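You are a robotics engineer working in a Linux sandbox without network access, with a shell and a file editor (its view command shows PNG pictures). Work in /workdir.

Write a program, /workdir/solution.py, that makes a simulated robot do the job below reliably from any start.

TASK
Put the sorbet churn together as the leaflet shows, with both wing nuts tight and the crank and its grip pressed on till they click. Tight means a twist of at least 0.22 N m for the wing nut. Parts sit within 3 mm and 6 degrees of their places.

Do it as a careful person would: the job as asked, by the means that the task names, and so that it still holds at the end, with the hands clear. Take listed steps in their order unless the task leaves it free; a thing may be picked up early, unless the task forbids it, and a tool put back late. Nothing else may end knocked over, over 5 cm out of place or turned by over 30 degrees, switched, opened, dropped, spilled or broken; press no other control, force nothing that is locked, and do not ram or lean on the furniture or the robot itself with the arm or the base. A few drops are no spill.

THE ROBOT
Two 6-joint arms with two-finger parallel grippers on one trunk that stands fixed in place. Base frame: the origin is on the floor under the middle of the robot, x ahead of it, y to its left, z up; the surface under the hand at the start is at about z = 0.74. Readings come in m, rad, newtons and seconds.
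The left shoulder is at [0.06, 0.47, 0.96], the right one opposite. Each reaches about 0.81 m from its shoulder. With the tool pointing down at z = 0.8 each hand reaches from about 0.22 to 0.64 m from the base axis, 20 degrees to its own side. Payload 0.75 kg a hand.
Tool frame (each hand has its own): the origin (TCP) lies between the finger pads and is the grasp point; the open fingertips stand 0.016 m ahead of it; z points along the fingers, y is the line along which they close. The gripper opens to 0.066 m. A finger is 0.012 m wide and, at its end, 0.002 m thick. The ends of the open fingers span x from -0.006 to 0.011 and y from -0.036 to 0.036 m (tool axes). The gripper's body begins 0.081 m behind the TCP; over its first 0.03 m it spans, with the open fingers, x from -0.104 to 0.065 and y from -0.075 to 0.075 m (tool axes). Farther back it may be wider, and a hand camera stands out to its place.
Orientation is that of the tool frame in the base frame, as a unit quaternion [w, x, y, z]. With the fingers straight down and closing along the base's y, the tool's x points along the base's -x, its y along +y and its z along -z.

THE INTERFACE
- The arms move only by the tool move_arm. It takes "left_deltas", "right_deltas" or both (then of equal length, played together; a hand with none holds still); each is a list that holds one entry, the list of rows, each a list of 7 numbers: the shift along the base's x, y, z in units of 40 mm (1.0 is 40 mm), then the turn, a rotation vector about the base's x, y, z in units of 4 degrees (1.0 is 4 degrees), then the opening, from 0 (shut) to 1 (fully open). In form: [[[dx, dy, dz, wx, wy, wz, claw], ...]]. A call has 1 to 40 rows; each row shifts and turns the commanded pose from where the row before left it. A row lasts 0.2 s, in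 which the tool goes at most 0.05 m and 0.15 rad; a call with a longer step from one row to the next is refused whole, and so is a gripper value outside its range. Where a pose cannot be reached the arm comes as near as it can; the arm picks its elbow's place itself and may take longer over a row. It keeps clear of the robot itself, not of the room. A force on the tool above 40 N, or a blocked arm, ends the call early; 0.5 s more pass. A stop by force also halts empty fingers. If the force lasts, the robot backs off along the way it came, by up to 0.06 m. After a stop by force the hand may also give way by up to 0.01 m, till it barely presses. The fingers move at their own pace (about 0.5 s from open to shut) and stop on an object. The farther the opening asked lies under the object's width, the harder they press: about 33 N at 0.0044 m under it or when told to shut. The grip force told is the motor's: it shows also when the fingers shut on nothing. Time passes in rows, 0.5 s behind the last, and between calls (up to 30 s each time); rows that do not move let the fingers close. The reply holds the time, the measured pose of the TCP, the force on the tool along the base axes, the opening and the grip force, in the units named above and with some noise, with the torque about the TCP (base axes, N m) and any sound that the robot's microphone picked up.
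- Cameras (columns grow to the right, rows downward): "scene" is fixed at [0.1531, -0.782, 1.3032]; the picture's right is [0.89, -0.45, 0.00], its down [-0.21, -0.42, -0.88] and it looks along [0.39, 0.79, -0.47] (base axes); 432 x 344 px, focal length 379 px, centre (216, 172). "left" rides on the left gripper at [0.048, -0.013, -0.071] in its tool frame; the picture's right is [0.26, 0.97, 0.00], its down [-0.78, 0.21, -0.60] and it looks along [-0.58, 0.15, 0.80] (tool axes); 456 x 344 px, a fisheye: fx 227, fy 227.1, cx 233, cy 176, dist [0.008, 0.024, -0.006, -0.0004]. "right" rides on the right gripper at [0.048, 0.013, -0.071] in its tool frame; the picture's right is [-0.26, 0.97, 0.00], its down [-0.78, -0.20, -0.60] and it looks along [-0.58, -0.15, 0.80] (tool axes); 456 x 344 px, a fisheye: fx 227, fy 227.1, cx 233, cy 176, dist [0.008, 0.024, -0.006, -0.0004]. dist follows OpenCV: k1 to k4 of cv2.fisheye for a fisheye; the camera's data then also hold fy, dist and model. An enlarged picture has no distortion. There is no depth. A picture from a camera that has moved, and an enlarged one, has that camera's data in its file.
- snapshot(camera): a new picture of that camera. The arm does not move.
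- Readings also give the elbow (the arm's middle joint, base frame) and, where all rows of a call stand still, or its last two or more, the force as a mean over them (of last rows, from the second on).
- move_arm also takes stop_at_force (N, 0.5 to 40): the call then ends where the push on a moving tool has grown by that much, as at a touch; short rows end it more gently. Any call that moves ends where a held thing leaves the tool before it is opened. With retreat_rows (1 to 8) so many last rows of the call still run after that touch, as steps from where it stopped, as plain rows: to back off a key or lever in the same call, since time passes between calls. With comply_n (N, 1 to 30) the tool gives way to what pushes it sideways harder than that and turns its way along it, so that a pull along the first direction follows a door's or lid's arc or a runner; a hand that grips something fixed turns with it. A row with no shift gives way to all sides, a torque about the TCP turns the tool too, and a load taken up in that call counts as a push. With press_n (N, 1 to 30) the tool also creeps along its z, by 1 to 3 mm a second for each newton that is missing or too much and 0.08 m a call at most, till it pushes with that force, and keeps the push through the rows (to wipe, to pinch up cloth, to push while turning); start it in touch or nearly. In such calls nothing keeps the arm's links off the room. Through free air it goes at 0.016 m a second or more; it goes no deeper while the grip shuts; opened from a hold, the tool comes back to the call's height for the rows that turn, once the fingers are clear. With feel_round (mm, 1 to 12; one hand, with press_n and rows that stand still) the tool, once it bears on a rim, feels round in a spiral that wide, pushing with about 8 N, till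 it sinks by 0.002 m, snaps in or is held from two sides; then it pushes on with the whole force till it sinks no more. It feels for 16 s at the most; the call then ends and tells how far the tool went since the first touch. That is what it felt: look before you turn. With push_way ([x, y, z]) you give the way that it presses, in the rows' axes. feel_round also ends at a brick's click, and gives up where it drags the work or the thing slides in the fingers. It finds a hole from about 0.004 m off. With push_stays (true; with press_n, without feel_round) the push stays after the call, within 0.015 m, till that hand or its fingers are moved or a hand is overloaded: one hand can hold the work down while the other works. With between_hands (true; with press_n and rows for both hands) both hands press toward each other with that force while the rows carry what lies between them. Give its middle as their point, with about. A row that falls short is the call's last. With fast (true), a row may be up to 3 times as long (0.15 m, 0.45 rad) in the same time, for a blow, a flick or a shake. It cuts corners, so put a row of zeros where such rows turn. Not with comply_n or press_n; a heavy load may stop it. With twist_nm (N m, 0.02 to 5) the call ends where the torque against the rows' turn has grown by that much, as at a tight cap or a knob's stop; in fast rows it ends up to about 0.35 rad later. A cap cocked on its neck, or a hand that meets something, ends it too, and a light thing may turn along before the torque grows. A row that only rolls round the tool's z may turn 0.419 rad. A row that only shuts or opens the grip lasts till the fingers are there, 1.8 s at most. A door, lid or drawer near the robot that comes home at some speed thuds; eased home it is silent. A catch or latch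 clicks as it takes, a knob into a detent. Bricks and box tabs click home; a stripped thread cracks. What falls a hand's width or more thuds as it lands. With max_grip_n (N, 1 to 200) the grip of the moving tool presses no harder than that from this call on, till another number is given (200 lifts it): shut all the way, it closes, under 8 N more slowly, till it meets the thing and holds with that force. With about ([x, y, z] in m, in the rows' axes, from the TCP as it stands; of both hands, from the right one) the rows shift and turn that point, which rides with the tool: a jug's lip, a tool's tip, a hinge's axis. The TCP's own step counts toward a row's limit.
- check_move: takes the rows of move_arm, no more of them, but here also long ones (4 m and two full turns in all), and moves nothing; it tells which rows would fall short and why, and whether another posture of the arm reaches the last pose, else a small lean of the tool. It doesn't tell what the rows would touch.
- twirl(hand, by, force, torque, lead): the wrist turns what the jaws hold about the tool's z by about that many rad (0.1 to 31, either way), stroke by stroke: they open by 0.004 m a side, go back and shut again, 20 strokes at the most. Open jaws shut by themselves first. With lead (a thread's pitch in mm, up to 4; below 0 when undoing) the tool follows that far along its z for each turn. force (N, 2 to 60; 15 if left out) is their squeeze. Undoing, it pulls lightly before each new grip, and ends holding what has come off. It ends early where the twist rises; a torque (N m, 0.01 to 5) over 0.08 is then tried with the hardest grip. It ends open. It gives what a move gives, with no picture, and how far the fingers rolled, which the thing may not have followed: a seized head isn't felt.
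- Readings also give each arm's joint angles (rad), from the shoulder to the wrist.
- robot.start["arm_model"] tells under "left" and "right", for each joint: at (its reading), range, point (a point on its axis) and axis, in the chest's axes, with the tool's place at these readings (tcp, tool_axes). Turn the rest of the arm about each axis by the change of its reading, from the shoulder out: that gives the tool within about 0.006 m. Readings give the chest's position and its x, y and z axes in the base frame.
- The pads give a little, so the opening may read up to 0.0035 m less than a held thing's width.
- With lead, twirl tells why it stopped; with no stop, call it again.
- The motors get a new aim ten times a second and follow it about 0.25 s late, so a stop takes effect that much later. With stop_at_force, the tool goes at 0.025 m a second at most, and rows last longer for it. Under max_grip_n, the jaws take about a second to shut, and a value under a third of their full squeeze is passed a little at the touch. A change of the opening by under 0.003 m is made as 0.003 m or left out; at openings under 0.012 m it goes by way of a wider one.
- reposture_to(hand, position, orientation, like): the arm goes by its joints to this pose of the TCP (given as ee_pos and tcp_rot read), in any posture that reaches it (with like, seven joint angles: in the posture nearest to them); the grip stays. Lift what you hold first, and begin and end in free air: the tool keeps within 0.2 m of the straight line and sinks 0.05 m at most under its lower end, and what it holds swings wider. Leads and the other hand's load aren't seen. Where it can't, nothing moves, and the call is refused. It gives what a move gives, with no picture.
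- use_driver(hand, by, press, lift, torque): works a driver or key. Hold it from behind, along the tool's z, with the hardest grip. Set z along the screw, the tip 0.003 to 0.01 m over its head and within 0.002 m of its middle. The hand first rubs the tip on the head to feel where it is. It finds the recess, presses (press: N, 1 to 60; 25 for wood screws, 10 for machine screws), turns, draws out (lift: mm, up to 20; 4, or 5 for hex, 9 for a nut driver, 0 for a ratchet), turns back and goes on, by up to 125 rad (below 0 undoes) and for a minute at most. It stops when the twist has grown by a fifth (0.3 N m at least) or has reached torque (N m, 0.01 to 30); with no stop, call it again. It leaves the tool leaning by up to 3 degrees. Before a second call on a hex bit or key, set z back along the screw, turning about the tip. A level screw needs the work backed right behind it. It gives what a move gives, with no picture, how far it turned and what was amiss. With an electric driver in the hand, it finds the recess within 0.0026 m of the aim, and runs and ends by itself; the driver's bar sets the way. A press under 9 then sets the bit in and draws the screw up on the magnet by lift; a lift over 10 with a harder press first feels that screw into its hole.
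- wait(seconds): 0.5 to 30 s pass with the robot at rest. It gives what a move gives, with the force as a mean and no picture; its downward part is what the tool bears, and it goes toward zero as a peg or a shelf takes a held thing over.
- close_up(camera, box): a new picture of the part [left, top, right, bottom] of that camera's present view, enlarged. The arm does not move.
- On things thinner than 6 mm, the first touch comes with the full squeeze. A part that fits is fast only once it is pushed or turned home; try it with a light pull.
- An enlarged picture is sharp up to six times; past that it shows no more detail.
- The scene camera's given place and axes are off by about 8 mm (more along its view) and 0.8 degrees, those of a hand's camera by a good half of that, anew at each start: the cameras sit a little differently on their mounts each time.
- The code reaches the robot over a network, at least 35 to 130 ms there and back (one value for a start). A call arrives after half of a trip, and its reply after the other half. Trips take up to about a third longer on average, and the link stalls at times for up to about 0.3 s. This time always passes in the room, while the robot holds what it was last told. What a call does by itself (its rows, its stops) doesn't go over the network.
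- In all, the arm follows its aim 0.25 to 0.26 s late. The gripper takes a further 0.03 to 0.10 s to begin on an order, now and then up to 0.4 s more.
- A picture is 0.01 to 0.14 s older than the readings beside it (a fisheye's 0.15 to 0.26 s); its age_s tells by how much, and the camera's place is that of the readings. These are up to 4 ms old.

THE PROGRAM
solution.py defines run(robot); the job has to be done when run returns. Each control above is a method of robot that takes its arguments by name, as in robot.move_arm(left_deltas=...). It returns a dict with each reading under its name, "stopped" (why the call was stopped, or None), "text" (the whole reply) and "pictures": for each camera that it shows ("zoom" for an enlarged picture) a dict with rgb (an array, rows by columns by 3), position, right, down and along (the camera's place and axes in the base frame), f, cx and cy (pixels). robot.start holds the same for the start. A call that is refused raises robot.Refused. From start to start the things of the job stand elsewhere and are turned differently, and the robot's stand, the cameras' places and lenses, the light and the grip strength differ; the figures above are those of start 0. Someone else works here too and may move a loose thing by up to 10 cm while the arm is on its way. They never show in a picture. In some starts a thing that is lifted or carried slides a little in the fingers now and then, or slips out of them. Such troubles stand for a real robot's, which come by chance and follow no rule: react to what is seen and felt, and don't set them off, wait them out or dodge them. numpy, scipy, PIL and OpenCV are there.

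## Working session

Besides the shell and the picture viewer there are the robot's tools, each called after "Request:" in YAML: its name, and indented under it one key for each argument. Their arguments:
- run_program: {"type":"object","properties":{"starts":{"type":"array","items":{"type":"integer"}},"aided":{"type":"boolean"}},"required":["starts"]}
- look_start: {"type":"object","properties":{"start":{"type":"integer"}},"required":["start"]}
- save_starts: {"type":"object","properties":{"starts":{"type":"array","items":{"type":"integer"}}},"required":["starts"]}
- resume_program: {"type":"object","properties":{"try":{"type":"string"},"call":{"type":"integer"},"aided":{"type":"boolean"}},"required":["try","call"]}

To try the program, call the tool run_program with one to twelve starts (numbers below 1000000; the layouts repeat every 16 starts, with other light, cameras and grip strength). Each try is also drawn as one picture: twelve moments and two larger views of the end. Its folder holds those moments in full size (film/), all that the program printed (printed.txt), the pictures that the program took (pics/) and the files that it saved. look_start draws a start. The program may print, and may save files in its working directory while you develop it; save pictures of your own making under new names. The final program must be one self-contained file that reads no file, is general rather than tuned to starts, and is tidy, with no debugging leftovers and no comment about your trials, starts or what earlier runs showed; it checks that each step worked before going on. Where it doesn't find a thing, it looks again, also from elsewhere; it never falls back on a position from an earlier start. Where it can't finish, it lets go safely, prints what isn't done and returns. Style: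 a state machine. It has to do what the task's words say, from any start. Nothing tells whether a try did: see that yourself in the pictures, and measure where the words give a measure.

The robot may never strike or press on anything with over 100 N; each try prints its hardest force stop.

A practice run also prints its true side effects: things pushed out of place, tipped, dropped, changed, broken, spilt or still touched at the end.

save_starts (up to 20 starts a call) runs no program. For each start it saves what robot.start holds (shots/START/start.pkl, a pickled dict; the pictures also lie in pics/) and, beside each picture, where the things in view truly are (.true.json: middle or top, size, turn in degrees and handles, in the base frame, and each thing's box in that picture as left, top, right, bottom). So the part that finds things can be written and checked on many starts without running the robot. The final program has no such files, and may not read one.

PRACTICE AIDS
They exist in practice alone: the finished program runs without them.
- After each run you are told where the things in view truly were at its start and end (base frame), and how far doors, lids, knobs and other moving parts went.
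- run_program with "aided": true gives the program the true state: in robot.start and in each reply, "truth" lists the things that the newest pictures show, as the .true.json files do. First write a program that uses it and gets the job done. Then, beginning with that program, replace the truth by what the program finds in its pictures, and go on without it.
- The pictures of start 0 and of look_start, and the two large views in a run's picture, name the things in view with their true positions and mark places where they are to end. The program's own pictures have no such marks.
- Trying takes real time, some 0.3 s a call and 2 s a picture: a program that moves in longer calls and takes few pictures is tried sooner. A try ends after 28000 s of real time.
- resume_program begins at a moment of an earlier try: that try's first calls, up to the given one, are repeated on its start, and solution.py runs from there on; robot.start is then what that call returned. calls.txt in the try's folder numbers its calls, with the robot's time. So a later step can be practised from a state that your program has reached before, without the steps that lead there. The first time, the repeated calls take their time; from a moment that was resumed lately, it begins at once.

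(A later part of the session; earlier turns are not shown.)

Request:
run_program:
  starts: [112,113,114,115,116,117,118,119,120,121,122,123]

```text
start 112: the program ran to its end; ended at 831 s after 598 calls; force stops 4, the hardest at 40 N; side effects: none; picture: runs/054_start112/film.png
truly, at the start (base frame, m): churn tub middle [0.607, 0.059, 0.839], turned -90.0 degrees; churn can middle [0.418, -0.118, 0.804], turned -3.0 degrees; cold pack middle [0.686, -0.181, 0.814], turned 107.0 degrees; cold pack middle [0.411, 0.018, 0.814], turned -108.0 degrees; cold pack middle [0.439, -0.211, 0.814], turned 5.0 degrees; cold pack middle [0.42, 0.164, 0.814], turned -138.0 degrees; dasher middle [0.588, 0.401, 0.747], turned -90.0 degrees; can lid middle [0.563, -0.135, 0.755], turned -84.0 degrees; churn bridge middle [0.532, 0.281, 0.749], turned -178.0 degrees; brass bush middle [0.583, -0.392, 0.751], turned -132.0 degrees; wing nut middle [0.672, -0.356, 0.751], turned -75.0 degrees; wing nut middle [0.38, -0.322, 0.751], turned 75.0 degrees; crank middle [0.584, -0.261, 0.751], turned -126.0 degrees; crank grip middle [0.472, -0.304, 0.754], turned -129.0 degrees
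truly, at the end (base frame, m): churn tub middle [0.419, -0.094, 0.839], turned -43.0 degrees; churn can middle [0.418, -0.093, 0.822], turned 45.0 degrees; cold pack middle [0.724, -0.113, 0.759], turned 149.0 degrees; cold pack middle [0.356, -0.096, 0.832], turned -87.0 degrees; cold pack middle [0.422, -0.154, 0.832], turned 3.0 degrees; cold pack middle [0.417, -0.03, 0.832], turned -177.0 degrees; dasher middle [0.588, 0.401, 0.747], turned -90.0 degrees; can lid middle [0.509, -0.423, 0.755], turned 7.0 degrees; churn bridge middle [0.532, 0.281, 0.749], turned -178.0 degrees; brass bush middle [0.583, -0.392, 0.751], turned -132.0 degrees; wing nut middle [0.672, -0.356, 0.751], turned -75.0 degrees; wing nut middle [0.38, -0.322, 0.751], turned 75.0 degrees; crank middle [0.584, -0.261, 0.751], turned -126.0 degrees; crank grip middle [0.472, -0.304, 0.754], turned -129.0 degrees
pick: the pack has slipped out of the fingers
pick: the pack has slipped out of the fingers
choose: the pack seems to lie where no hand can move it
choose: the pack seems to lie where no hand can move it
choose: the pack seems to lie where no hand can move it
choose: the pack seems to lie where no hand can move it
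choose: the pack seems to lie where no hand can move it
choose: the pack seems to lie where no hand can move it
Not fitted: pack, dasher, lid, bridge, bush, nut, nut, crank, grip

start 113: the program ran to its end; ended at 1832 s after 1350 calls; force stops 0; side effects: none; picture: runs/054_start113/film.png
truly, at the start (base frame, m): churn tub middle [0.615, 0.096, 0.839], turned -97.0 degrees; churn can middle [0.433, -0.121, 0.804], turned -4.0 degrees; cold pack middle [0.682, -0.253, 0.814], turned 9.0 degrees; cold pack middle [0.44, -0.005, 0.814], turned -134.0 degrees; cold pack middle [0.43, -0.22, 0.814], turned -15.0 degrees; cold pack middle [0.42, 0.134, 0.814], turned -41.0 degrees; dasher middle [0.595, 0.427, 0.747], turned -73.0 degrees; can lid middle [0.599, -0.127, 0.755], turned -145.0 degrees; churn bridge middle [0.511, 0.298, 0.749], turned -177.0 degrees; brass bush middle [0.459, -0.293, 0.751], turned -2.0 degrees; wing nut middle [0.693, -0.382, 0.751], turned -94.0 degrees; wing nut middle [0.389, -0.337, 0.751], turned -79.0 degrees; crank middle [0.544, -0.301, 0.758], turned -90.0 degrees; crank grip middle [0.607, -0.38, 0.753], turned -95.0 degrees
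truly, at the end (base frame, m): churn tub middle [0.428, -0.093, 0.839], turned -43.0 degrees; churn can middle [0.429, -0.092, 0.822], turned -58.0 degrees; cold pack middle [0.49, -0.09, 0.832], turned 91.0 degrees; cold pack middle [0.367, -0.095, 0.832], turned -88.0 degrees; cold pack middle [0.431, -0.154, 0.832], turned 3.0 degrees; cold pack middle [0.427, -0.032, 0.832], turned -178.0 degrees; dasher middle [0.428, -0.093, 0.861], turned -40.0 degrees; can lid middle [0.429, -0.093, 0.893], turned 156.0 degrees; churn bridge middle [0.428, -0.093, 0.921], turned 137.0 degrees; brass bush middle [0.428, -0.093, 0.925], turned -69.0 degrees; wing nut middle [0.511, -0.169, 0.935], turned 32.0 degrees; wing nut middle [0.346, -0.017, 0.935], turned -57.0 degrees; crank middle [0.404, -0.119, 0.962], turned -43.0 degrees; crank grip middle [0.379, -0.147, 0.981], turned -79.0 degrees
insert: the pack cannot be brought to its place as it is held
pick: the bush is not where it was
The churn is put together.

start 114: the program ran to its end; ended at 1658 s after 1260 calls; force stops 0; side effects: none; picture: runs/054_start114/film.png
truly, at the start (base frame, m): churn tub middle [0.518, 0.066, 0.839], turned -89.0 degrees; churn can middle [0.293, -0.095, 0.804], turned -162.0 degrees; cold pack middle [0.462, -0.13, 0.814], turned 93.0 degrees; cold pack middle [0.297, 0.035, 0.814], turned -94.0 degrees; cold pack middle [0.299, -0.192, 0.814], turned -5.0 degrees; cold pack middle [0.325, 0.171, 0.814], turned 135.0 degrees; dasher middle [0.511, 0.398, 0.747], turned -78.0 degrees; can lid middle [0.563, -0.179, 0.755], turned -173.0 degrees; churn bridge middle [0.482, 0.287, 0.749], turned -177.0 degrees; brass bush middle [0.361, -0.305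, 0.751], turned -2.0 degrees; wing nut middle [0.487, -0.384, 0.751], turned -166.0 degrees; wing nut middle [0.551, -0.277, 0.751], turned 4.0 degrees; crank middle [0.477, -0.333, 0.751], turned 179.0 degrees; crank grip middle [0.618, -0.351, 0.754], turned -83.0 degrees
truly, at the end (base frame, m): churn tub middle [0.374, -0.079, 0.839], turned -36.0 degrees; churn can middle [0.374, -0.079, 0.822], turned -139.0 degrees; cold pack middle [0.436, -0.07, 0.832], turned 100.0 degrees; cold pack middle [0.313, -0.089, 0.832], turned -80.0 degrees; cold pack middle [0.383, -0.139, 0.832], turned 9.0 degrees; cold pack middle [0.364, -0.018, 0.832], turned -172.0 degrees; dasher middle [0.374, -0.079, 0.861], turned -36.0 degrees; can lid middle [0.374, -0.079, 0.893], turned -132.0 degrees; churn bridge middle [0.374, -0.079, 0.921], turned 144.0 degrees; brass bush middle [0.373, -0.079, 0.925], turned -11.0 degrees; wing nut middle [0.283, -0.013, 0.935], turned -121.0 degrees; wing nut middle [0.464, -0.144, 0.935], turned -65.0 degrees; crank middle [0.352, -0.108, 0.962], turned -37.0 degrees; crank grip middle [0.33, -0.138, 0.981], turned 2.0 degrees
pick: the fingers did not get the bush
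pick: the bush is not where it was
set_down: the grip is not where it was
The churn is put together.

start 115: the program ran to its end; ended at 1471 s after 1106 calls; force stops 0; side effects: none; picture: runs/054_start115/film.png
truly, at the start (base frame, m): churn tub middle [0.568, -0.032, 0.839], turned -86.0 degrees; churn can middle [0.388, -0.216, 0.804], turned -6.0 degrees; cold pack middle [0.552, -0.325, 0.814], turned 178.0 degrees; cold pack middle [0.378, -0.097, 0.814], turned 71.0 degrees; cold pack middle [0.386, -0.326, 0.814], turned 16.0 degrees; cold pack middle [0.338, 0.14, 0.814], turned -104.0 degrees; dasher middle [0.564, 0.314, 0.747], turned -117.0 degrees; can lid middle [0.555, -0.235, 0.755], turned -86.0 degrees; churn bridge middle [0.531, 0.186, 0.749], turned -179.0 degrees; brass bush middle [0.68, -0.354, 0.751], turned 119.0 degrees; wing nut middle [0.365, -0.422, 0.751], turned -112.0 degrees; wing nut middle [0.466, -0.48, 0.751], turned 33.0 degrees; crank middle [0.584, -0.411, 0.751], turned -28.0 degrees; crank grip middle [0.704, -0.425, 0.754], turned -11.0 degrees
truly, at the end (base frame, m): churn tub middle [0.377, -0.088, 0.839], turned -43.0 degrees; churn can middle [0.376, -0.088, 0.822], turned 25.0 degrees; cold pack middle [0.315, -0.091, 0.832], turned -88.0 degrees; cold pack middle [0.379, -0.15, 0.832], turned 3.0 degrees; cold pack middle [0.439, -0.085, 0.832], turned 93.0 degrees; cold pack middle [0.373, -0.026, 0.832], turned -177.0 degrees; dasher middle [0.375, -0.088, 0.861], turned 133.0 degrees; can lid middle [0.376, -0.088, 0.893], turned -83.0 degrees; churn bridge middle [0.376, -0.088, 0.921], turned 138.0 degrees; brass bush middle [0.375, -0.088, 0.925], turned -129.0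 degrees; wing nut middle [0.294, -0.013, 0.935], turned -118.0 degrees; wing nut middle [0.459, -0.164, 0.935], turned 7.0 degrees; crank middle [0.35, -0.114, 0.962], turned -43.0 degrees; crank grip middle [0.324, -0.141, 0.981], turned -26.0 degrees
adjust: the pack has slipped out of the fingers
The churn is put together.

start 116: the program ran to its end; ended at 1723 s after 1260 calls; force stops 0; side effects: none; picture: runs/054_start116/film.png
truly, at the start (base frame, m): churn tub middle [0.496, 0.068, 0.839], turned -83.0 degrees; churn can middle [0.303, -0.089, 0.804], turned 176.0 degrees; cold pack middle [0.415, -0.243, 0.814], turned 176.0 degrees; cold pack middle [0.325, 0.057, 0.814], turned -86.0 degrees; cold pack middle [0.527, -0.374, 0.814], turned -176.0 degrees; cold pack middle [0.297, 0.215, 0.814], turned 86.0 degrees; dasher middle [0.493, 0.347, 0.747], turned -79.0 degrees; can lid middle [0.493, -0.139, 0.755], turned -90.0 degrees; churn bridge middle [0.516, 0.245, 0.749], turned -179.0 degrees; brass bush middle [0.382, -0.369, 0.751], turned -75.0 degrees; wing nut middle [0.294, -0.171, 0.751], turned 8.0 degrees; wing nut middle [0.313, -0.259, 0.751], turned -74.0 degrees; crank middle [0.513, -0.321, 0.758], turned -88.0 degrees; crank grip middle [0.294, -0.334, 0.754], turned -5.0 degrees
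truly, at the end (base frame, m): churn tub middle [0.39, -0.086, 0.839], turned -39.0 degrees; churn can middle [0.39, -0.086, 0.822], turned -167.0 degrees; cold pack middle [0.382, -0.023, 0.832], turned -175.0 degrees; cold pack middle [0.327, -0.091, 0.832], turned -84.0 degrees; cold pack middle [0.397, -0.147, 0.832], turned 5.0 degrees; cold pack middle [0.451, -0.078, 0.832], turned 96.0 degrees; dasher middle [0.389, -0.086, 0.861], turned 138.0 degrees; can lid middle [0.389, -0.086, 0.893], turned -26.0 degrees; churn bridge middle [0.389, -0.086, 0.921], turned 141.0 degrees; brass bush middle [0.388, -0.086, 0.925], turned -108.0 degrees; wing nut middle [0.476, -0.157, 0.935], turned 33.0 degrees; wing nut middle [0.303, -0.015, 0.935], turned 24.0 degrees; crank middle [0.365, -0.113, 0.962], turned -42.0 degrees; crank grip middle [0.339, -0.141, 0.981], turned -38.0 degrees
pick: the pack has slipped out of the fingers
pick: the pack has slipped out of the fingers
insert: the nut does not sit in the fingers as it should
The churn is put together.

start 117: the program ran to its end; ended at 1575 s after 1214 calls; force stops 5, the hardest at 40 N; side effects: none; picture: runs/054_start117/film.png
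truly, at the start (base frame, m): churn tub middle [0.613, 0.041, 0.839], turned -70.0 degrees; churn can middle [0.41, -0.144, 0.804], turned 168.0 degrees; cold pack middle [0.57, -0.29, 0.814], turned -180.0 degrees; cold pack middle [0.394, -0.026, 0.814], turned -89.0 degrees; cold pack middle [0.43, -0.27, 0.814], turned 0.0 degrees; cold pack middle [0.442, 0.118, 0.814], turned -92.0 degrees; dasher middle [0.614, 0.376, 0.747], turned -107.0 degrees; can lid middle [0.688, -0.192, 0.755], turned -59.0 degrees; churn bridge middle [0.526, 0.233, 0.749], turned 179.0 degrees; brass bush middle [0.582, -0.435, 0.751], turned -101.0 degrees; wing nut middle [0.771, -0.319, 0.751], turned -172.0 degrees; wing nut middle [0.503, -0.437, 0.751], turned -111.0 degrees; crank middle [0.569, -0.358, 0.758], turned -96.0 degrees; crank grip middle [0.395, -0.379, 0.753], turned 169.0 degrees
truly, at the end (base frame, m): churn tub middle [0.431, -0.105, 0.839], turned -47.0 degrees; churn can middle [0.432, -0.105, 0.822], turned -122.0 degrees; cold pack middle [0.434, -0.042, 0.832], turned 178.0 degrees; cold pack middle [0.37, -0.102, 0.832], turned -91.0 degrees; cold pack middle [0.43, -0.168, 0.832], turned -3.0 degrees; cold pack middle [0.492, -0.105, 0.832], turned 89.0 degrees; dasher middle [0.432, -0.106, 0.861], turned 136.0 degrees; can lid middle [0.432, -0.106, 0.893], turned -18.0 degrees; churn bridge middle [0.431, -0.105, 0.921], turned 133.0 degrees; brass bush middle [0.431, -0.106, 0.925], turned -37.0 degrees; wing nut middle [0.355, -0.023, 0.935], turned 122.0 degrees; wing nut middle [0.508, -0.186, 0.935], turned -77.0 degrees; crank middle [0.406, -0.131, 0.962], turned -45.0 degrees; crank grip middle [0.379, -0.158, 0.981], turned 100.0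 degrees
The churn is put together.

start 118: the program ran to its end; ended at 1560 s after 1186 calls; force stops 0; side effects: none; picture: runs/054_start118/film.png
truly, at the start (base frame, m): churn tub middle [0.498, 0.036, 0.839], turned -103.0 degrees; churn can middle [0.34, -0.17, 0.804], turned 0.0 degrees; cold pack middle [0.47, -0.29, 0.814], turned 180.0 degrees; cold pack middle [0.302, -0.069, 0.814], turned -154.0 degrees; cold pack middle [0.327, -0.262, 0.814], turned -9.0 degrees; cold pack middle [0.295, 0.113, 0.814], turned 102.0 degrees; dasher middle [0.523, 0.374, 0.747], turned -98.0 degrees; can lid middle [0.479, -0.187, 0.755], turned -28.0 degrees; churn bridge middle [0.481, 0.241, 0.749], turned 180.0 degrees; brass bush middle [0.301, -0.321, 0.751], turned -84.0 degrees; wing nut middle [0.349, -0.441, 0.751], turned -51.0 degrees; wing nut middle [0.364, -0.361, 0.751], turned -131.0 degrees; crank middle [0.464, -0.374, 0.758], turned -79.0 degrees; crank grip middle [0.548, -0.374, 0.753], turned 156.0 degrees
truly, at the end (base frame, m): churn tub middle [0.376, -0.1, 0.839], turned -43.0 degrees; churn can middle [0.377, -0.1, 0.822], turned 1.0 degrees; cold pack middle [0.314, -0.102, 0.832], turned -87.0 degrees; cold pack middle [0.372, -0.036, 0.832], turned -178.0 degrees; cold pack middle [0.377, -0.161, 0.832], turned 2.0 degrees; cold pack middle [0.437, -0.097, 0.832], turned 92.0 degrees; dasher middle [0.376, -0.1, 0.861], turned 133.0 degrees; can lid middle [0.377, -0.1, 0.893], turned -9.0 degrees; churn bridge middle [0.377, -0.1, 0.921], turned 138.0 degrees; brass bush middle [0.376, -0.101, 0.925], turned -41.0 degrees; wing nut middle [0.458, -0.176, 0.935], turned -20.0 degrees; wing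 nut middle [0.294, -0.024, 0.935], turned -130.0 degrees; crank middle [0.351, -0.126, 0.962], turned -45.0 degrees; crank grip middle [0.325, -0.152, 0.981], turned -63.0 degrees; folded blue t-shirt middle [0.431, -0.605, 0.771], turned -89.0 degrees
insert: the dasher does not go in
screw: the nut has slipped out of the fingers
The churn is put together.

start 119: the program ran to its end; ended at 1557 s after 1150 calls; force stops 0; side effects: none; picture: runs/054_start119/film.png
truly, at the start (base frame, m): churn tub middle [0.508, -0.069, 0.839], turned -6.0 degrees; churn can middle [0.317, -0.273, 0.804], turned -10.0 degrees; cold pack middle [0.597, -0.285, 0.814], turned 51.0 degrees; cold pack middle [0.301, -0.111, 0.814], turned -162.0 degrees; cold pack middle [0.324, -0.369, 0.814], turned -1.0 degrees; cold pack middle [0.323, 0.038, 0.814], turned -85.0 degrees; dasher middle [0.471, 0.275, 0.747], turned -80.0 degrees; can lid middle [0.464, -0.302, 0.755], turned -106.0 degrees; churn bridge middle [0.489, 0.139, 0.749], turned 175.0 degrees; brass bush middle [0.594, -0.509, 0.751], turned 5.0 degrees; wing nut middle [0.378, -0.538, 0.751], turned -123.0 degrees; wing nut middle [0.297, -0.542, 0.751], turned 128.0 degrees; crank middle [0.464, -0.436, 0.751], turned -121.0 degrees; crank grip middle [0.282, -0.44, 0.753], turned 164.0 degrees
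truly, at the end (base frame, m): churn tub middle [0.379, -0.085, 0.839], turned -41.0 degrees; churn can middle [0.379, -0.084, 0.822], turned 22.0 degrees; cold pack middle [0.44, -0.08, 0.832], turned 95.0 degrees; cold pack middle [0.374, -0.022, 0.832], turned -176.0 degrees; cold pack middle [0.383, -0.147, 0.832], turned 5.0 degrees; cold pack middle [0.317, -0.089, 0.832], turned -86.0 degrees; dasher middle [0.379, -0.084, 0.861], turned -42.0 degrees; can lid middle [0.379, -0.084, 0.893], turned -71.0 degrees; churn bridge middle [0.379, -0.084, 0.921], turned 139.0 degrees; brass bush middle [0.378, -0.084, 0.925], turned 124.0 degrees; wing nut middle [0.463, -0.158, 0.935], turned -144.0 degrees; wing nut middle [0.295, -0.011, 0.935], turned -113.0 degrees; crank middle [0.354, -0.11, 0.962], turned -43.0 degrees; crank grip middle [0.328, -0.137, 0.981], turned -128.0 degrees; folded blue t-shirt middle [0.431, -0.705, 0.771], turned -89.0 degrees
The churn is put together.

start 120: the program ran to its end; ended at 2136 s after 1507 calls; force stops 0; side effects: none; picture: runs/054_start120/film.png
truly, at the start (base frame, m): churn tub middle [0.485, 0.005, 0.839], turned -98.0 degrees; churn can middle [0.269, -0.181, 0.804], turned -36.0 degrees; cold pack middle [0.444, -0.292, 0.814], turned 78.0 degrees; cold pack middle [0.289, -0.047, 0.814], turned -87.0 degrees; cold pack middle [0.335, -0.353, 0.814], turned -7.0 degrees; cold pack middle [0.29, 0.064, 0.814], turned 15.0 degrees; dasher middle [0.52, 0.282, 0.747], turned -83.0 degrees; can lid middle [0.567, -0.244, 0.755], turned 129.0 degrees; churn bridge middle [0.395, 0.185, 0.749], turned -178.0 degrees; brass bush middle [0.346, -0.497, 0.751], turned -11.0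 degrees; wing nut middle [0.581, -0.462, 0.751], turned -29.0 degrees; wing nut middle [0.506, -0.487, 0.751], turned 132.0 degrees; crank middle [0.497, -0.39, 0.758], turned -75.0 degrees; crank grip middle [0.378, -0.433, 0.753], turned -133.0 degrees
truly, at the end (base frame, m): churn tub middle [0.369, -0.092, 0.839], turned -42.0 degrees; churn can middle [0.37, -0.092, 0.822], turned -50.0 degrees; cold pack middle [0.43, -0.09, 0.832], turned 93.0 degrees; cold pack middle [0.306, -0.095, 0.832], turned -87.0 degrees; cold pack middle [0.372, -0.154, 0.832], turned 4.0 degrees; cold pack middle [0.365, -0.03, 0.832], turned -177.0 degrees; dasher middle [0.369, -0.092, 0.861], turned -145.0 degrees; can lid middle [0.369, -0.093, 0.893], turned 150.0 degrees; churn bridge middle [0.368, -0.093, 0.921], turned 138.0 degrees; brass bush middle [0.369, -0.093, 0.925], turned 75.0 degrees; wing nut middle [0.452, -0.168, 0.935], turned 4.0 degrees; wing nut middle [0.56, -0.368, 0.75], turned 148.0 degrees; crank middle [0.497, -0.39, 0.758], turned -75.0 degrees; crank grip middle [0.378, -0.433, 0.753], turned -133.0 degrees; folded blue t-shirt middle [0.431, -0.655, 0.771], turned -89.0 degrees
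insert: the nut does not sit in the fingers as it should
insert: the nut does not sit in the fingers as it should
insert: the nut does not sit in the fingers as it should
pick: the nut has slipped out of the fingers
recover: the nut is not to be found
choose: the nut is not to be found
choose: the nut is not to be found
choose: the nut is not to be found
Not fitted: nut, crank, grip

start 121: the program ran to its end; ended at 305 s after 186 calls; force stops 0; side effects: none; picture: runs/054_start121/film.png
truly, at the start (base frame, m): churn tub middle [0.5, 0.11, 0.839], turned -81.0 degrees; churn can middle [0.331, -0.111, 0.804], turned -128.0 degrees; cold pack middle [0.471, -0.233, 0.814], turned -173.0 degrees; cold pack middle [0.313, 0.01, 0.814], turned -31.0 degrees; cold pack middle [0.327, -0.257, 0.814], turned 12.0 degrees; cold pack middle [0.318, 0.134, 0.814], turned -9.0 degrees; dasher middle [0.467, 0.372, 0.747], turned -82.0 degrees; can lid middle [0.489, -0.123, 0.755], turned -85.0 degrees; churn bridge middle [0.284, 0.305, 0.749], turned 83.0 degrees; brass bush middle [0.535, -0.303, 0.751], turned -83.0 degrees; wing nut middle [0.594, -0.394, 0.751], turned 52.0 degrees; wing nut middle [0.603, -0.332, 0.751], turned -84.0 degrees; crank middle [0.438, -0.338, 0.751], turned -80.0 degrees; crank grip middle [0.347, -0.352, 0.754], turned -172.0 degrees
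truly, at the end (base frame, m): churn tub middle [0.5, 0.11, 0.839], turned -81.0 degrees; churn can middle [0.592, -0.488, 0.804], turned -173.0 degrees; cold pack middle [0.471, -0.234, 0.814], turned -174.0 degrees; cold pack middle [0.313, 0.01, 0.814], turned -31.0 degrees; cold pack middle [0.327, -0.257, 0.814], turned 12.0 degrees; cold pack middle [0.318, 0.134, 0.814], turned -9.0 degrees; dasher middle [0.467, 0.372, 0.747], turned -82.0 degrees; can lid middle [0.537, -0.211, 0.787], turned -27.0 degrees; churn bridge middle [0.284, 0.305, 0.749], turned 83.0 degrees; brass bush middle [0.535, -0.303, 0.751], turned -83.0 degrees; wing nut middle [0.594, -0.394, 0.751], turned 52.0 degrees; wing nut middle [0.603, -0.332, 0.751], turned -84.0 degrees; crank middle [0.438, -0.338, 0.751], turned -80.0 degrees; crank grip middle [0.347, -0.352, 0.754], turned -172.0 degrees
pick: the lid is not where it was
set_down: the right arm has no clear way
put_back: there is no place to set the lid down
put_back: there is no place to set the lid down
put_back: there is no place to set the lid down
put_back: there is no place to set the lid down
put_back: there is no place to set the lid down
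put_back: there is no place to set the lid down
finish: there is no place to set the lid down
Not fitted: can, pack, pack, pack, pack, dasher, lid, bridge, bush, nut, nut, crank, grip

start 122: the program ran to its end; ended at 1601 s after 1208 calls; force stops 2, the hardest at 40 N; side effects: none; picture: runs/054_start122/film.png
truly, at the start (base frame, m): churn tub middle [0.576, -0.04, 0.839], turned -173.0 degrees; churn can middle [0.39, -0.22, 0.804], turned 0.0 degrees; cold pack middle [0.507, -0.235, 0.814], turned -83.0 degrees; cold pack middle [0.346, 0.001, 0.814], turned 43.0 degrees; cold pack middle [0.378, -0.314, 0.814], turned -3.0 degrees; cold pack middle [0.314, -0.205, 0.814], turned 90.0 degrees; dasher middle [0.511, 0.242, 0.747], turned -87.0 degrees; can lid middle [0.638, -0.26, 0.755], turned 144.0 degrees; churn bridge middle [0.46, 0.125, 0.749], turned -178.0 degrees; brass bush middle [0.473, -0.475, 0.751], turned -59.0 degrees; wing nut middle [0.687, -0.405, 0.751], turned -58.0 degrees; wing nut middle [0.359, -0.394, 0.751], turned -105.0 degrees; crank middle [0.557, -0.425, 0.758], turned -90.0 degrees; crank grip middle [0.433, -0.38, 0.754], turned 168.0 degrees
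truly, at the end (base frame, m): churn tub middle [0.376, -0.097, 0.839], turned 136.0 degrees; churn can middle [0.377, -0.097, 0.822], turned 19.0 degrees; cold pack middle [0.316, -0.098, 0.832], turned -89.0 degrees; cold pack middle [0.379, -0.158, 0.832], turned 1.0 degrees; cold pack middle [0.377, -0.036, 0.832], turned -178.0 degrees; cold pack middle [0.439, -0.095, 0.832], turned 93.0 degrees; dasher middle [0.377, -0.097, 0.861], turned 132.0 degrees; can lid middle [0.377, -0.097, 0.893], turned -180.0 degrees; churn bridge middle [0.377, -0.097, 0.921], turned 136.0 degrees; brass bush middle [0.377, -0.097, 0.925], turned -42.0 degrees; wing nut middle [0.296, -0.019, 0.935], turned -150.0 degrees; wing nut middle [0.457, -0.174, 0.935], turned 137.0 degrees; crank middle [0.352, -0.122, 0.962], turned -45.0 degrees; crank grip middle [0.325, -0.148, 0.981], turned -105.0 degrees
insert: the bush has slipped out of the fingers
The churn is put together.

start 123: the program ran to its end; ended at 2337 s after 1683 calls; force stops 0; side effects: none; picture: runs/054_start123/film.png
truly, at the start (base frame, m): churn tub middle [0.551, -0.045, 0.839], turned -98.0 degrees; churn can middle [0.345, -0.279, 0.804], turned 94.0 degrees; cold pack middle [0.463, -0.306, 0.814], turned -179.0 degrees; cold pack middle [0.377, -0.157, 0.814], turned 88.0 degrees; cold pack middle [0.387, -0.375, 0.814], turned -3.0 degrees; cold pack middle [0.349, -0.026, 0.814], turned 80.0 degrees; dasher middle [0.564, 0.274, 0.747], turned -70.0 degrees; can lid middle [0.633, -0.339, 0.755], turned 79.0 degrees; churn bridge middle [0.439, 0.147, 0.749], turned 177.0 degrees; brass bush middle [0.651, -0.432, 0.751], turned 159.0 degrees; wing nut middle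 [0.626, -0.527, 0.751], turned -86.0 degrees; wing nut middle [0.47, -0.546, 0.751], turned 72.0 degrees; crank middle [0.479, -0.473, 0.758], turned -83.0 degrees; crank grip middle [0.385, -0.446, 0.753], turned -167.0 degrees
truly, at the end (base frame, m): churn tub middle [0.372, -0.09, 0.839], turned -40.0 degrees; churn can middle [0.372, -0.09, 0.822], turned 113.0 degrees; cold pack middle [0.31, -0.095, 0.832], turned -85.0 degrees; cold pack middle [0.435, -0.084, 0.832], turned 94.0 degrees; cold pack middle [0.378, -0.151, 0.832], turned 5.0 degrees; cold pack middle [0.368, -0.028, 0.832], turned -175.0 degrees; dasher middle [0.372, -0.089, 0.861], turned 154.0 degrees; can lid middle [0.372, -0.09, 0.893], turned 121.0 degrees; churn bridge middle [0.372, -0.09, 0.921], turned 140.0 degrees; brass bush middle [0.372, -0.089, 0.925], turned -69.0 degrees; wing nut middle [0.626, -0.527, 0.751], turned -86.0 degrees; wing nut middle [0.451, -0.533, 0.749], turned 59.0 degrees; crank middle [0.479, -0.473, 0.758], turned -83.0 degrees; crank grip middle [0.385, -0.446, 0.753], turned -167.0 degrees
pick: the bush is not where it was
pick: the nut has slipped out of the fingers
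recover: the nut is not to be found
choose: the nut is not to be found
choose: the nut is not to be found
choose: the nut is not to be found
choose: the nut is not to be found
choose: the nut is not to be found
choose: the nut is not to be found
Not fitted: nut, nut, crank, grip
```

```bash
cd /workdir; ls; ls runs 2>/dev/null | tail -5; ls -d *054* */*054* 2>/dev/null | head -20
```

```text
build.py
dev
mont.py
pics
resume.txt
runs
shots
solution.py
src
src_040
src_042
src_044
src_045
src_046
src_051
src_052
src_053
src_054
start0
v
054_start119
054_start120
054_start121
054_start122
054_start123
runs/054_start112
runs/054_start113
runs/054_start114
runs/054_start115
runs/054_start116
runs/054_start117
runs/054_start118
runs/054_start119
runs/054_start120
runs/054_start121
runs/054_start122
runs/054_start123
src_054
```

```bash
cd /workdir; cat src/f_bench.py
```

```text
# ------------------------------------------------------------------------------------------------------- bench

ON_TABLE = (8, 8, .7, .2, .2, 10)
LEAST_QUALITY = {'tub': .3, 'can': .36, 'pack': .28, 'dasher': .32, 'lid': .38, 'bridge': .38, 'bush': .36, 'nut': .38,
                 'crank': .3, 'grip': .32}
POSTS = np.array(list(itertools.product((-120, -111, -102, 102, 111, 120), range(-12, 13, 4), [166]))) * MM
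WHOLE_TABLE = (.1, -.72), (.92, .62)
OVERVIEW = {'right': ((.3, -.05), (.3, -.25), (.3, -.47), (.5, -.45), (.68, -.52), (.68, -.33), (.5, -.25), (.64, -.15)),
            'left': ((.33, .12), (.55, .2), (.55, .42), (.33, .38))}


class Lost(Trouble):
    """A part has to be looked for."""

    def __init__(self, part, why='is not where it was'):
        super().__init__(f'the {part.name} {why}')
        self.part = part


class Bench:
    """The arms, the table and the parts on it, with the skills of moving about and finding things."""

    def __init__(self, robot):
        self.rng = np.random.default_rng(0)
        self.arms = {hand: Arm(robot, hand) for hand in HANDS}
        self.parts = [Part(name) for name in ('tub', 'pack', 'pack', 'pack', 'pack', 'can', 'lid', 'bridge', 'dasher',
                                              'crank', 'grip', 'bush', 'nut', 'nut')]
        self.tub = self.parts[0]
        self.bare, self.front, self.surveyed = None, .18, False
        self.ground = self.with_robot(TABLE + np.where(Room.PLACES[..., 0] > .6, .27, .21))

    @staticmethod
    def with_robot(heights):
        places = Room.PLACES
        heights = np.where(places[..., 0] < PLATE[0] - .01, np.maximum(heights, PLATE[1] - .01), heights)
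        heights = np.where((places[..., 0] < .1) & (abs(places[..., 1]) < .25), 1.6, heights)
        for shoulder in SHOULDER.values():
            heights = np.where(norm(places - shoulder[:2]) < .09, shoulder[2] + .03, heights)
        return np.float32(heights)

    def named(self, name):
        return [part for part in self.parts if part.name == name]

    def standing(self, *but):
        """The parts whose place is known and that are in no hand."""
        held = [arm.load.part for arm in self.arms.values() if arm.load]
        return [part for part in self.parts if part.pose is not None and part not in (*but, *held)]

    def inside(self, part):
        """Whether a part stands in or on the tub."""
        return norm((part.pose - self.tub.pose)[:2, 3]) < .135 and part.skin[:, 2].min() > TABLE + .012

    def others(self, *but):
        """The (shape, pose) of all that may hide something."""
        return [(part.shape, part.pose) for part in self.standing(*but)] + [
            (arm.load.part.shape, arm.tool @ arm.load.pose) for arm in self.arms.values()
            if arm.load and arm.load.part not in but]

    def built(self, *but):
        """The tub and the parts that are fitted in it, and their shape as a whole."""
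        parts, back = [part for part in self.standing(*but) if part.fitted or part is self.tub], inv(self.tub.pose)
        return parts, Shape([(colour, *(piece.moved(back @ part.pose) for piece in pieces))
                             for part in parts for colour, *pieces in part.shape.solids], 1.5 * MM)

    def room(self, *but, shared=False):
        return Room(self.arms, self.ground, [part.skin for part in self.standing(*but)], shared)

    # ---- moving

    def travel(self, arm, q, may_ask=True):
        """Goes to joint angles by a clear way. If there is none, the other arm makes room, and then this one rises."""
        points = hand_points(arm.gap)
        if arm.load:
            points = np.r_[points, move(arm.load.pose, thinned(arm.load.part.shape.points, .01))]
        for attempt in range(1 - may_ask, 4):
            path = self.room(shared=True).route(arm.hand, arm.q, q, points, self.rng)
            if path is not None:
                arm.follow(path, .15 if arm.load else .19)
                return arm.is_free()
            if attempt == 0:
                self.park(self.other(arm))
            elif attempt < 3:
                arm.rise(.04)
        raise Trouble(f'the {arm.hand} arm has no clear way')

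    def park(self, arm):
        """Takes an arm up and out of the other's way."""
        q = inverse(arm.hand, shift(.2, -.68 * SIDE[arm.hand], 1.14) @ turn('z', -SIDE[arm.hand]) @ DOWN)
        if abs(arm.q - q)[:3].max() > .1:
            self.travel(arm, q, False)

    def other(self, arm):
        return self.arms[HANDS[1 - HANDS.index(arm.hand)]]

    def use(self, hand, point=None):
        """An arm, with the other out of its way: parked, unless it is far from the point where this one works."""
        other = self.other(self.arms[hand])
        if point is None or norm((other.tool[:3, 3] - point)[:2]) < .3 or SIDE[hand] * (point[1] - other.tool[1, 3]) > 0:
            self.park(other)
        return self.arms[hand]

    def nearest(self, point):
        return self.use('left' if point[1] > .06 else 'right')

    def aim(self, arm, target, distance, direction=None, cone=.35):
        """Brings a camera to look at the target, by default from as nearly over it as the arm likes."""
        inward = (SHOULDER[arm.hand] - target) * (1, 1, 0)
        direction = UP + unit(inward) * max(norm(inward) - .5, 0) / .3 if direction is None else direction
        q, stray = self.room(shared=True).vantages(arm, target, distance, direction, cone, self.rng)
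        self.travel(arm, q[(stray + .5 * norm((q - arm.q) * (1, 1, 1, 1, 1, .7))).argmin()])

    # ---- calibrating and finding

    def calibrate(self):
        """Finds the tub, and learns each arm's errors from views of it."""
        sightings, pictures = {arm.calibration: [] for arm in self.arms.values()}, []
        for part in self.parts:
            part.put(None)
        for calibration in sightings:
            calibration.set(np.zeros(12))
        for hand in HANDS:
            arm = self.use(hand)
            inward = np.array([-.45, -.4 * SIDE[hand], 1])
            for y in (0, -.15, .15, -.3, .3):
                if self.tub.pose is None:
                    self.aim(arm, np.array([.52, y, TABLE + .1]), .42, inward)
                    self.sight_tub(arm, sightings)
            if self.tub.pose is None:
                raise Trouble('the tub is not to be seen')
            q, stray = self.room(shared=True).vantages(arm, self.tub.middle, .32, inward, .8, self.rng)
            q = q[stray < max(1.5, np.quantile(stray, .3))]
            q = q[spread_out(q * (1, 1, 1, 1, 1, .6), 7, norm(q - arm.q).argmin())]
            for posture in sorted(q, key=lambda posture: posture[5] * np.sign(-arm.q[5] + 1e-9)):
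                self.travel(arm, posture)
                self.sight_tub(arm, sightings)
            if len(sightings[arm.calibration]) < 4:
                raise Trouble(f'the {hand} arm could not be calibrated')
            pictures += [(arm, picture) for picture in self.overview(arm)]
        for arm, picture in pictures:
            arm.repose(picture, *picture.taken).slack = doubt(picture.pose, (.7, .7, .7, .1, .1, .1))
        return [picture for _, picture in pictures]

    def spot_tub(self, shape, picture, spread):
        """The tub's rough pose in a picture, or None. Much of it looks alike at any turn, but not its green posts."""
        def best(guesses):
            fits = [Fit(shape, guess, doubt(guess, spread), [picture], coarse=6 * MM, fine=MM) for guess in guesses]
            return max(fits, key=lambda fit: fit.quality + .15 * green(fit.pose)).pose

        def green(poses):
            return picture.has('green', move(poses, POSTS)).mean(-1)

        known = [] if self.tub.pose is None else [flat(self.tub.pose)]
        low, high = known[0][:2, 3] + np.array([[-.22], [.22]]) if known else ((.25, -.4), (.85, .4))
        found = Chart([picture], low, high).find(shape, np.eye(4), np.arange(0, np.pi, 7.5 * DEG), 1)
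        guesses = known + [frame(p=k * (picture.eye - pose[:3, 3])) @ pose for _, pose in found for k in (0, -.1, .1)]
        if not guesses:
            return None
        poses = best(guesses) @ turn('z', np.arange(0, np.pi, 9 * DEG))
        pose = best(poses[np.argsort(-green(poses))[:5]])
        poses = best(pose @ turn('z', np.array((0, -9, 9)) * DEG)) @ self.tub.kind.alike
        return max(poses, key=lambda pose: sum(pose[:3, 0] @ old[:3, 0] for old in known)) if green(poses[0]) > .3 else None

    def sight_tub(self, arm, sightings):
        tub, picture, wide = self.tub, arm.look(), (10, 10, 10, 3, 3, 5)
        pose = self.spot_tub(tub.shape, picture, wide)
        if pose is None or tub.pose is not None and pose[:3, 0] @ tub.pose[:3, 0] < .9:
            return
        fit = Fit(tub.shape, pose, doubt(pose, wide), [picture, arm.look(move(pose, tub.shape.points))], coarse=1.5 * MM)
        if fit.quality > LEAST_QUALITY['tub'] + .08:
            axes = np.kron(np.eye(2), picture.pose[:3, :3])
            spread = axes.T @ (fit.covariance + doubt(fit.pose, (.5, .5, .5, .1, .1, .1), picture.pose)) @ axes
            sightings[arm.calibration].append(
                (arm.read, inv(picture.pose) @ fit.pose, np.linalg.cholesky(np.linalg.inv(spread)).T))
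            tub.put(calibrate(sightings, flat(fit.pose if tub.pose is None else tub.pose)))

    def overview(self, arm):
        pictures = []
        for place in OVERVIEW[arm.hand]:
            self.aim(arm, np.array([*place, TABLE]), .36)
            pictures.append(arm.look())
        return pictures

    def survey(self, pictures):
        """Maps the table, finds all parts on it, and takes whatever else stands there for an obstacle."""
        chart = Chart(pictures, *WHOLE_TABLE)
        cells = ((Room.PLACES - chart.low) / chart.STEP)[..., ::-1]
        bare = cv2.remap(np.uint8(chart.bare()), np.float32(cells), None, cv2.INTER_NEAREST)
        bare = cv2.morphologyEx(bare, cv2.MORPH_OPEN, np.ones((3, 3)))
        x, y = np.moveaxis(Room.PLACES, -1, 0)
        self.bare = bare > 0
        self.hunt(chart, usual=True)
        self.search()
        footprints = np.concatenate([part.skin for part in self.standing()])
        self.front = chart.front(footprints[:, 0].min())
        self.bare &= x > self.front
        i, j = np.unravel_index(Room.cell(footprints), Room.CELLS)
        among = cv2.fillConvexPoly(np.zeros(Room.CELLS, np.uint8), cv2.convexHull(np.int32(np.c_[j, i])), 1) > 0
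        unknown = np.uint8(~self.bare & ~among & (x > self.front) & (y < footprints[:, 1].max() + .1))
        for operation, size in ((cv2.MORPH_OPEN, 3), (cv2.MORPH_CLOSE, 11), (cv2.MORPH_OPEN, 10)):
            unknown = cv2.morphologyEx(unknown, operation, np.ones((size, size))) * ~among
        depth = cv2.distanceTransform(unknown, cv2.DIST_L2, 3) * Room.STEP
        self.bare = (self.bare | among) & (y < footprints[:, 1].max() + .02)
        self.ground = self.with_robot(TABLE - 2 * MM + unknown * np.minimum(.02 + 1.6 * depth, .27))
        self.surveyed = True

    def look_over(self, part):
        """Takes the unknown things between the robot and a part to be low, as the part shows over them.

        Each time, they are taken to end a little farther from it.
        """
        way, part.berth = Room.PLACES - part.middle[:2], part.berth + 8 * MM
        near = (norm(way) < .25) & (way[..., 0] < .03) | (norm(way) < part.berth)
        low = TABLE - 2 * MM + np.clip(3 * (norm(way) - part.berth), 0, .05)
        self.ground = self.with_robot(np.where(near, np.minimum(self.ground, low), self.ground))

    def missing(self):
        return [part for part in self.parts if part.pose is None]

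    def search(self, near=None):
        """Looks for the missing parts: round a place first, then over the whole table, each time from elsewhere."""
        for whole in (False, False, True, True)[2 * (near is None):]:
            if not self.missing():
                return
            if whole:
                pictures = [picture for hand in HANDS for picture in self.overview(self.use(hand))]
            else:
                arm, pictures = self.nearest(near), []
                for _ in range(3):
                    self.aim(arm, near + (*self.rng.uniform(-.08, .08, 2), 0), .34)
                    pictures.append(arm.look())
            chart = Chart(pictures, *(WHOLE_TABLE if whole else (near[:2] - .26, near[:2] + .26)))
            for usual in (True, False):
                self.hunt(chart, usual)
        if self.missing():
            raise Trouble(f'the {self.missing()[0].name} is not to be found')

    def hunt(self, chart, usual):
        """Looks in a chart for the missing parts, resting in their usual ways or in others."""
        cells = Room.cell(chart.places())
        from_table = cv2.distanceTransform(np.uint8(~self.bare), cv2.DIST_L2, 3).flat[cells] * Room.STEP
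        for kind in dict.fromkeys(part.kind for part in self.missing()):
            wanted = [part for part in self.missing() if part.kind is kind]
            rests = kind.usual if usual else kind.rests[len(kind.usual):]
            taken = Room(self.arms, 0 * self.ground, [part.skin for part in self.standing()]).grown[0][cells] > TABLE
            allowed = ~taken & (from_table < kind.shape.radius) & (chart.places()[..., 0] > self.front - .01)
            found = sorted((candidate for rest in rests
                            for candidate in chart.find(kind.shape, rest, kind.yaws(rest), len(wanted) + 3, allowed)),
                           key=lambda candidate: -candidate[0])
            tried = []
            for place in (move(pose, kind.shape.middle) for _, pose in found):
                if wanted and len(tried) < len(wanted) + 4 and all(norm(place - other) > .025 for other in tried):
                    tried.append(place)
                    fit = self.confirm(kind, place, chart.pictures)
                    known = [part.middle for part in self.standing() if part.kind is kind]
                    if fit and all(norm(move(fit.pose, kind.shape.middle) - other) > .018 for other in known):
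                        wanted.pop().put(fit.pose)

    def confirm(self, kind, place, pictures, may_move=True):
        """The fit of a part near a place, if it is there: a small part is looked at from close by.

        One that is found well beside that place is sought once more round where it seems to be.
        """
        size = kind.shape.radius
        if size < .058:
            arm = self.nearest(place)
            self.aim(arm, place, .27)
            pictures = [arm.look(place + lattice(*[both(size / MM)] * 2, both(10), 30))]
        else:
            pictures = sorted((p for p in pictures if p.shows(place[None])[0]), key=lambda p: slant(p.eye - place))[:4]
        chart, fits = Chart(pictures, place[:2] - size - .05, place[:2] + size + .05), []
        away = norm(chart.places() - place[:2])
        for k, rest in enumerate(kind.rests):
            weight, reach = (1, .03) if k < len(kind.usual) else (.8, max(.03, .6 * size))
            for _, pose in chart.find(kind.shape, rest, kind.yaws(rest), 1, away < reach):
                spot = frame(p=(pose @ inv(rest))[:3, 3])
                for guess in (pose, spot @ turn('z', np.pi) @ inv(spot) @ pose)[:1 + (abs(rest[2, 2]) < .9)]:
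                    fit = Fit(kind.shape, guess, doubt(guess, ON_TABLE), pictures, self.others())
                    fits.append((weight * fit.quality, fit))
        quality, fit = max(fits, key=lambda pair: pair[0], default=(0, None))
        if quality < LEAST_QUALITY[kind.name]:
            return None
        middle = move(fit.pose, kind.shape.middle)
        return self.confirm(kind, middle, pictures, False) if may_move and norm((middle - place)[:2]) > .032 else fit
```

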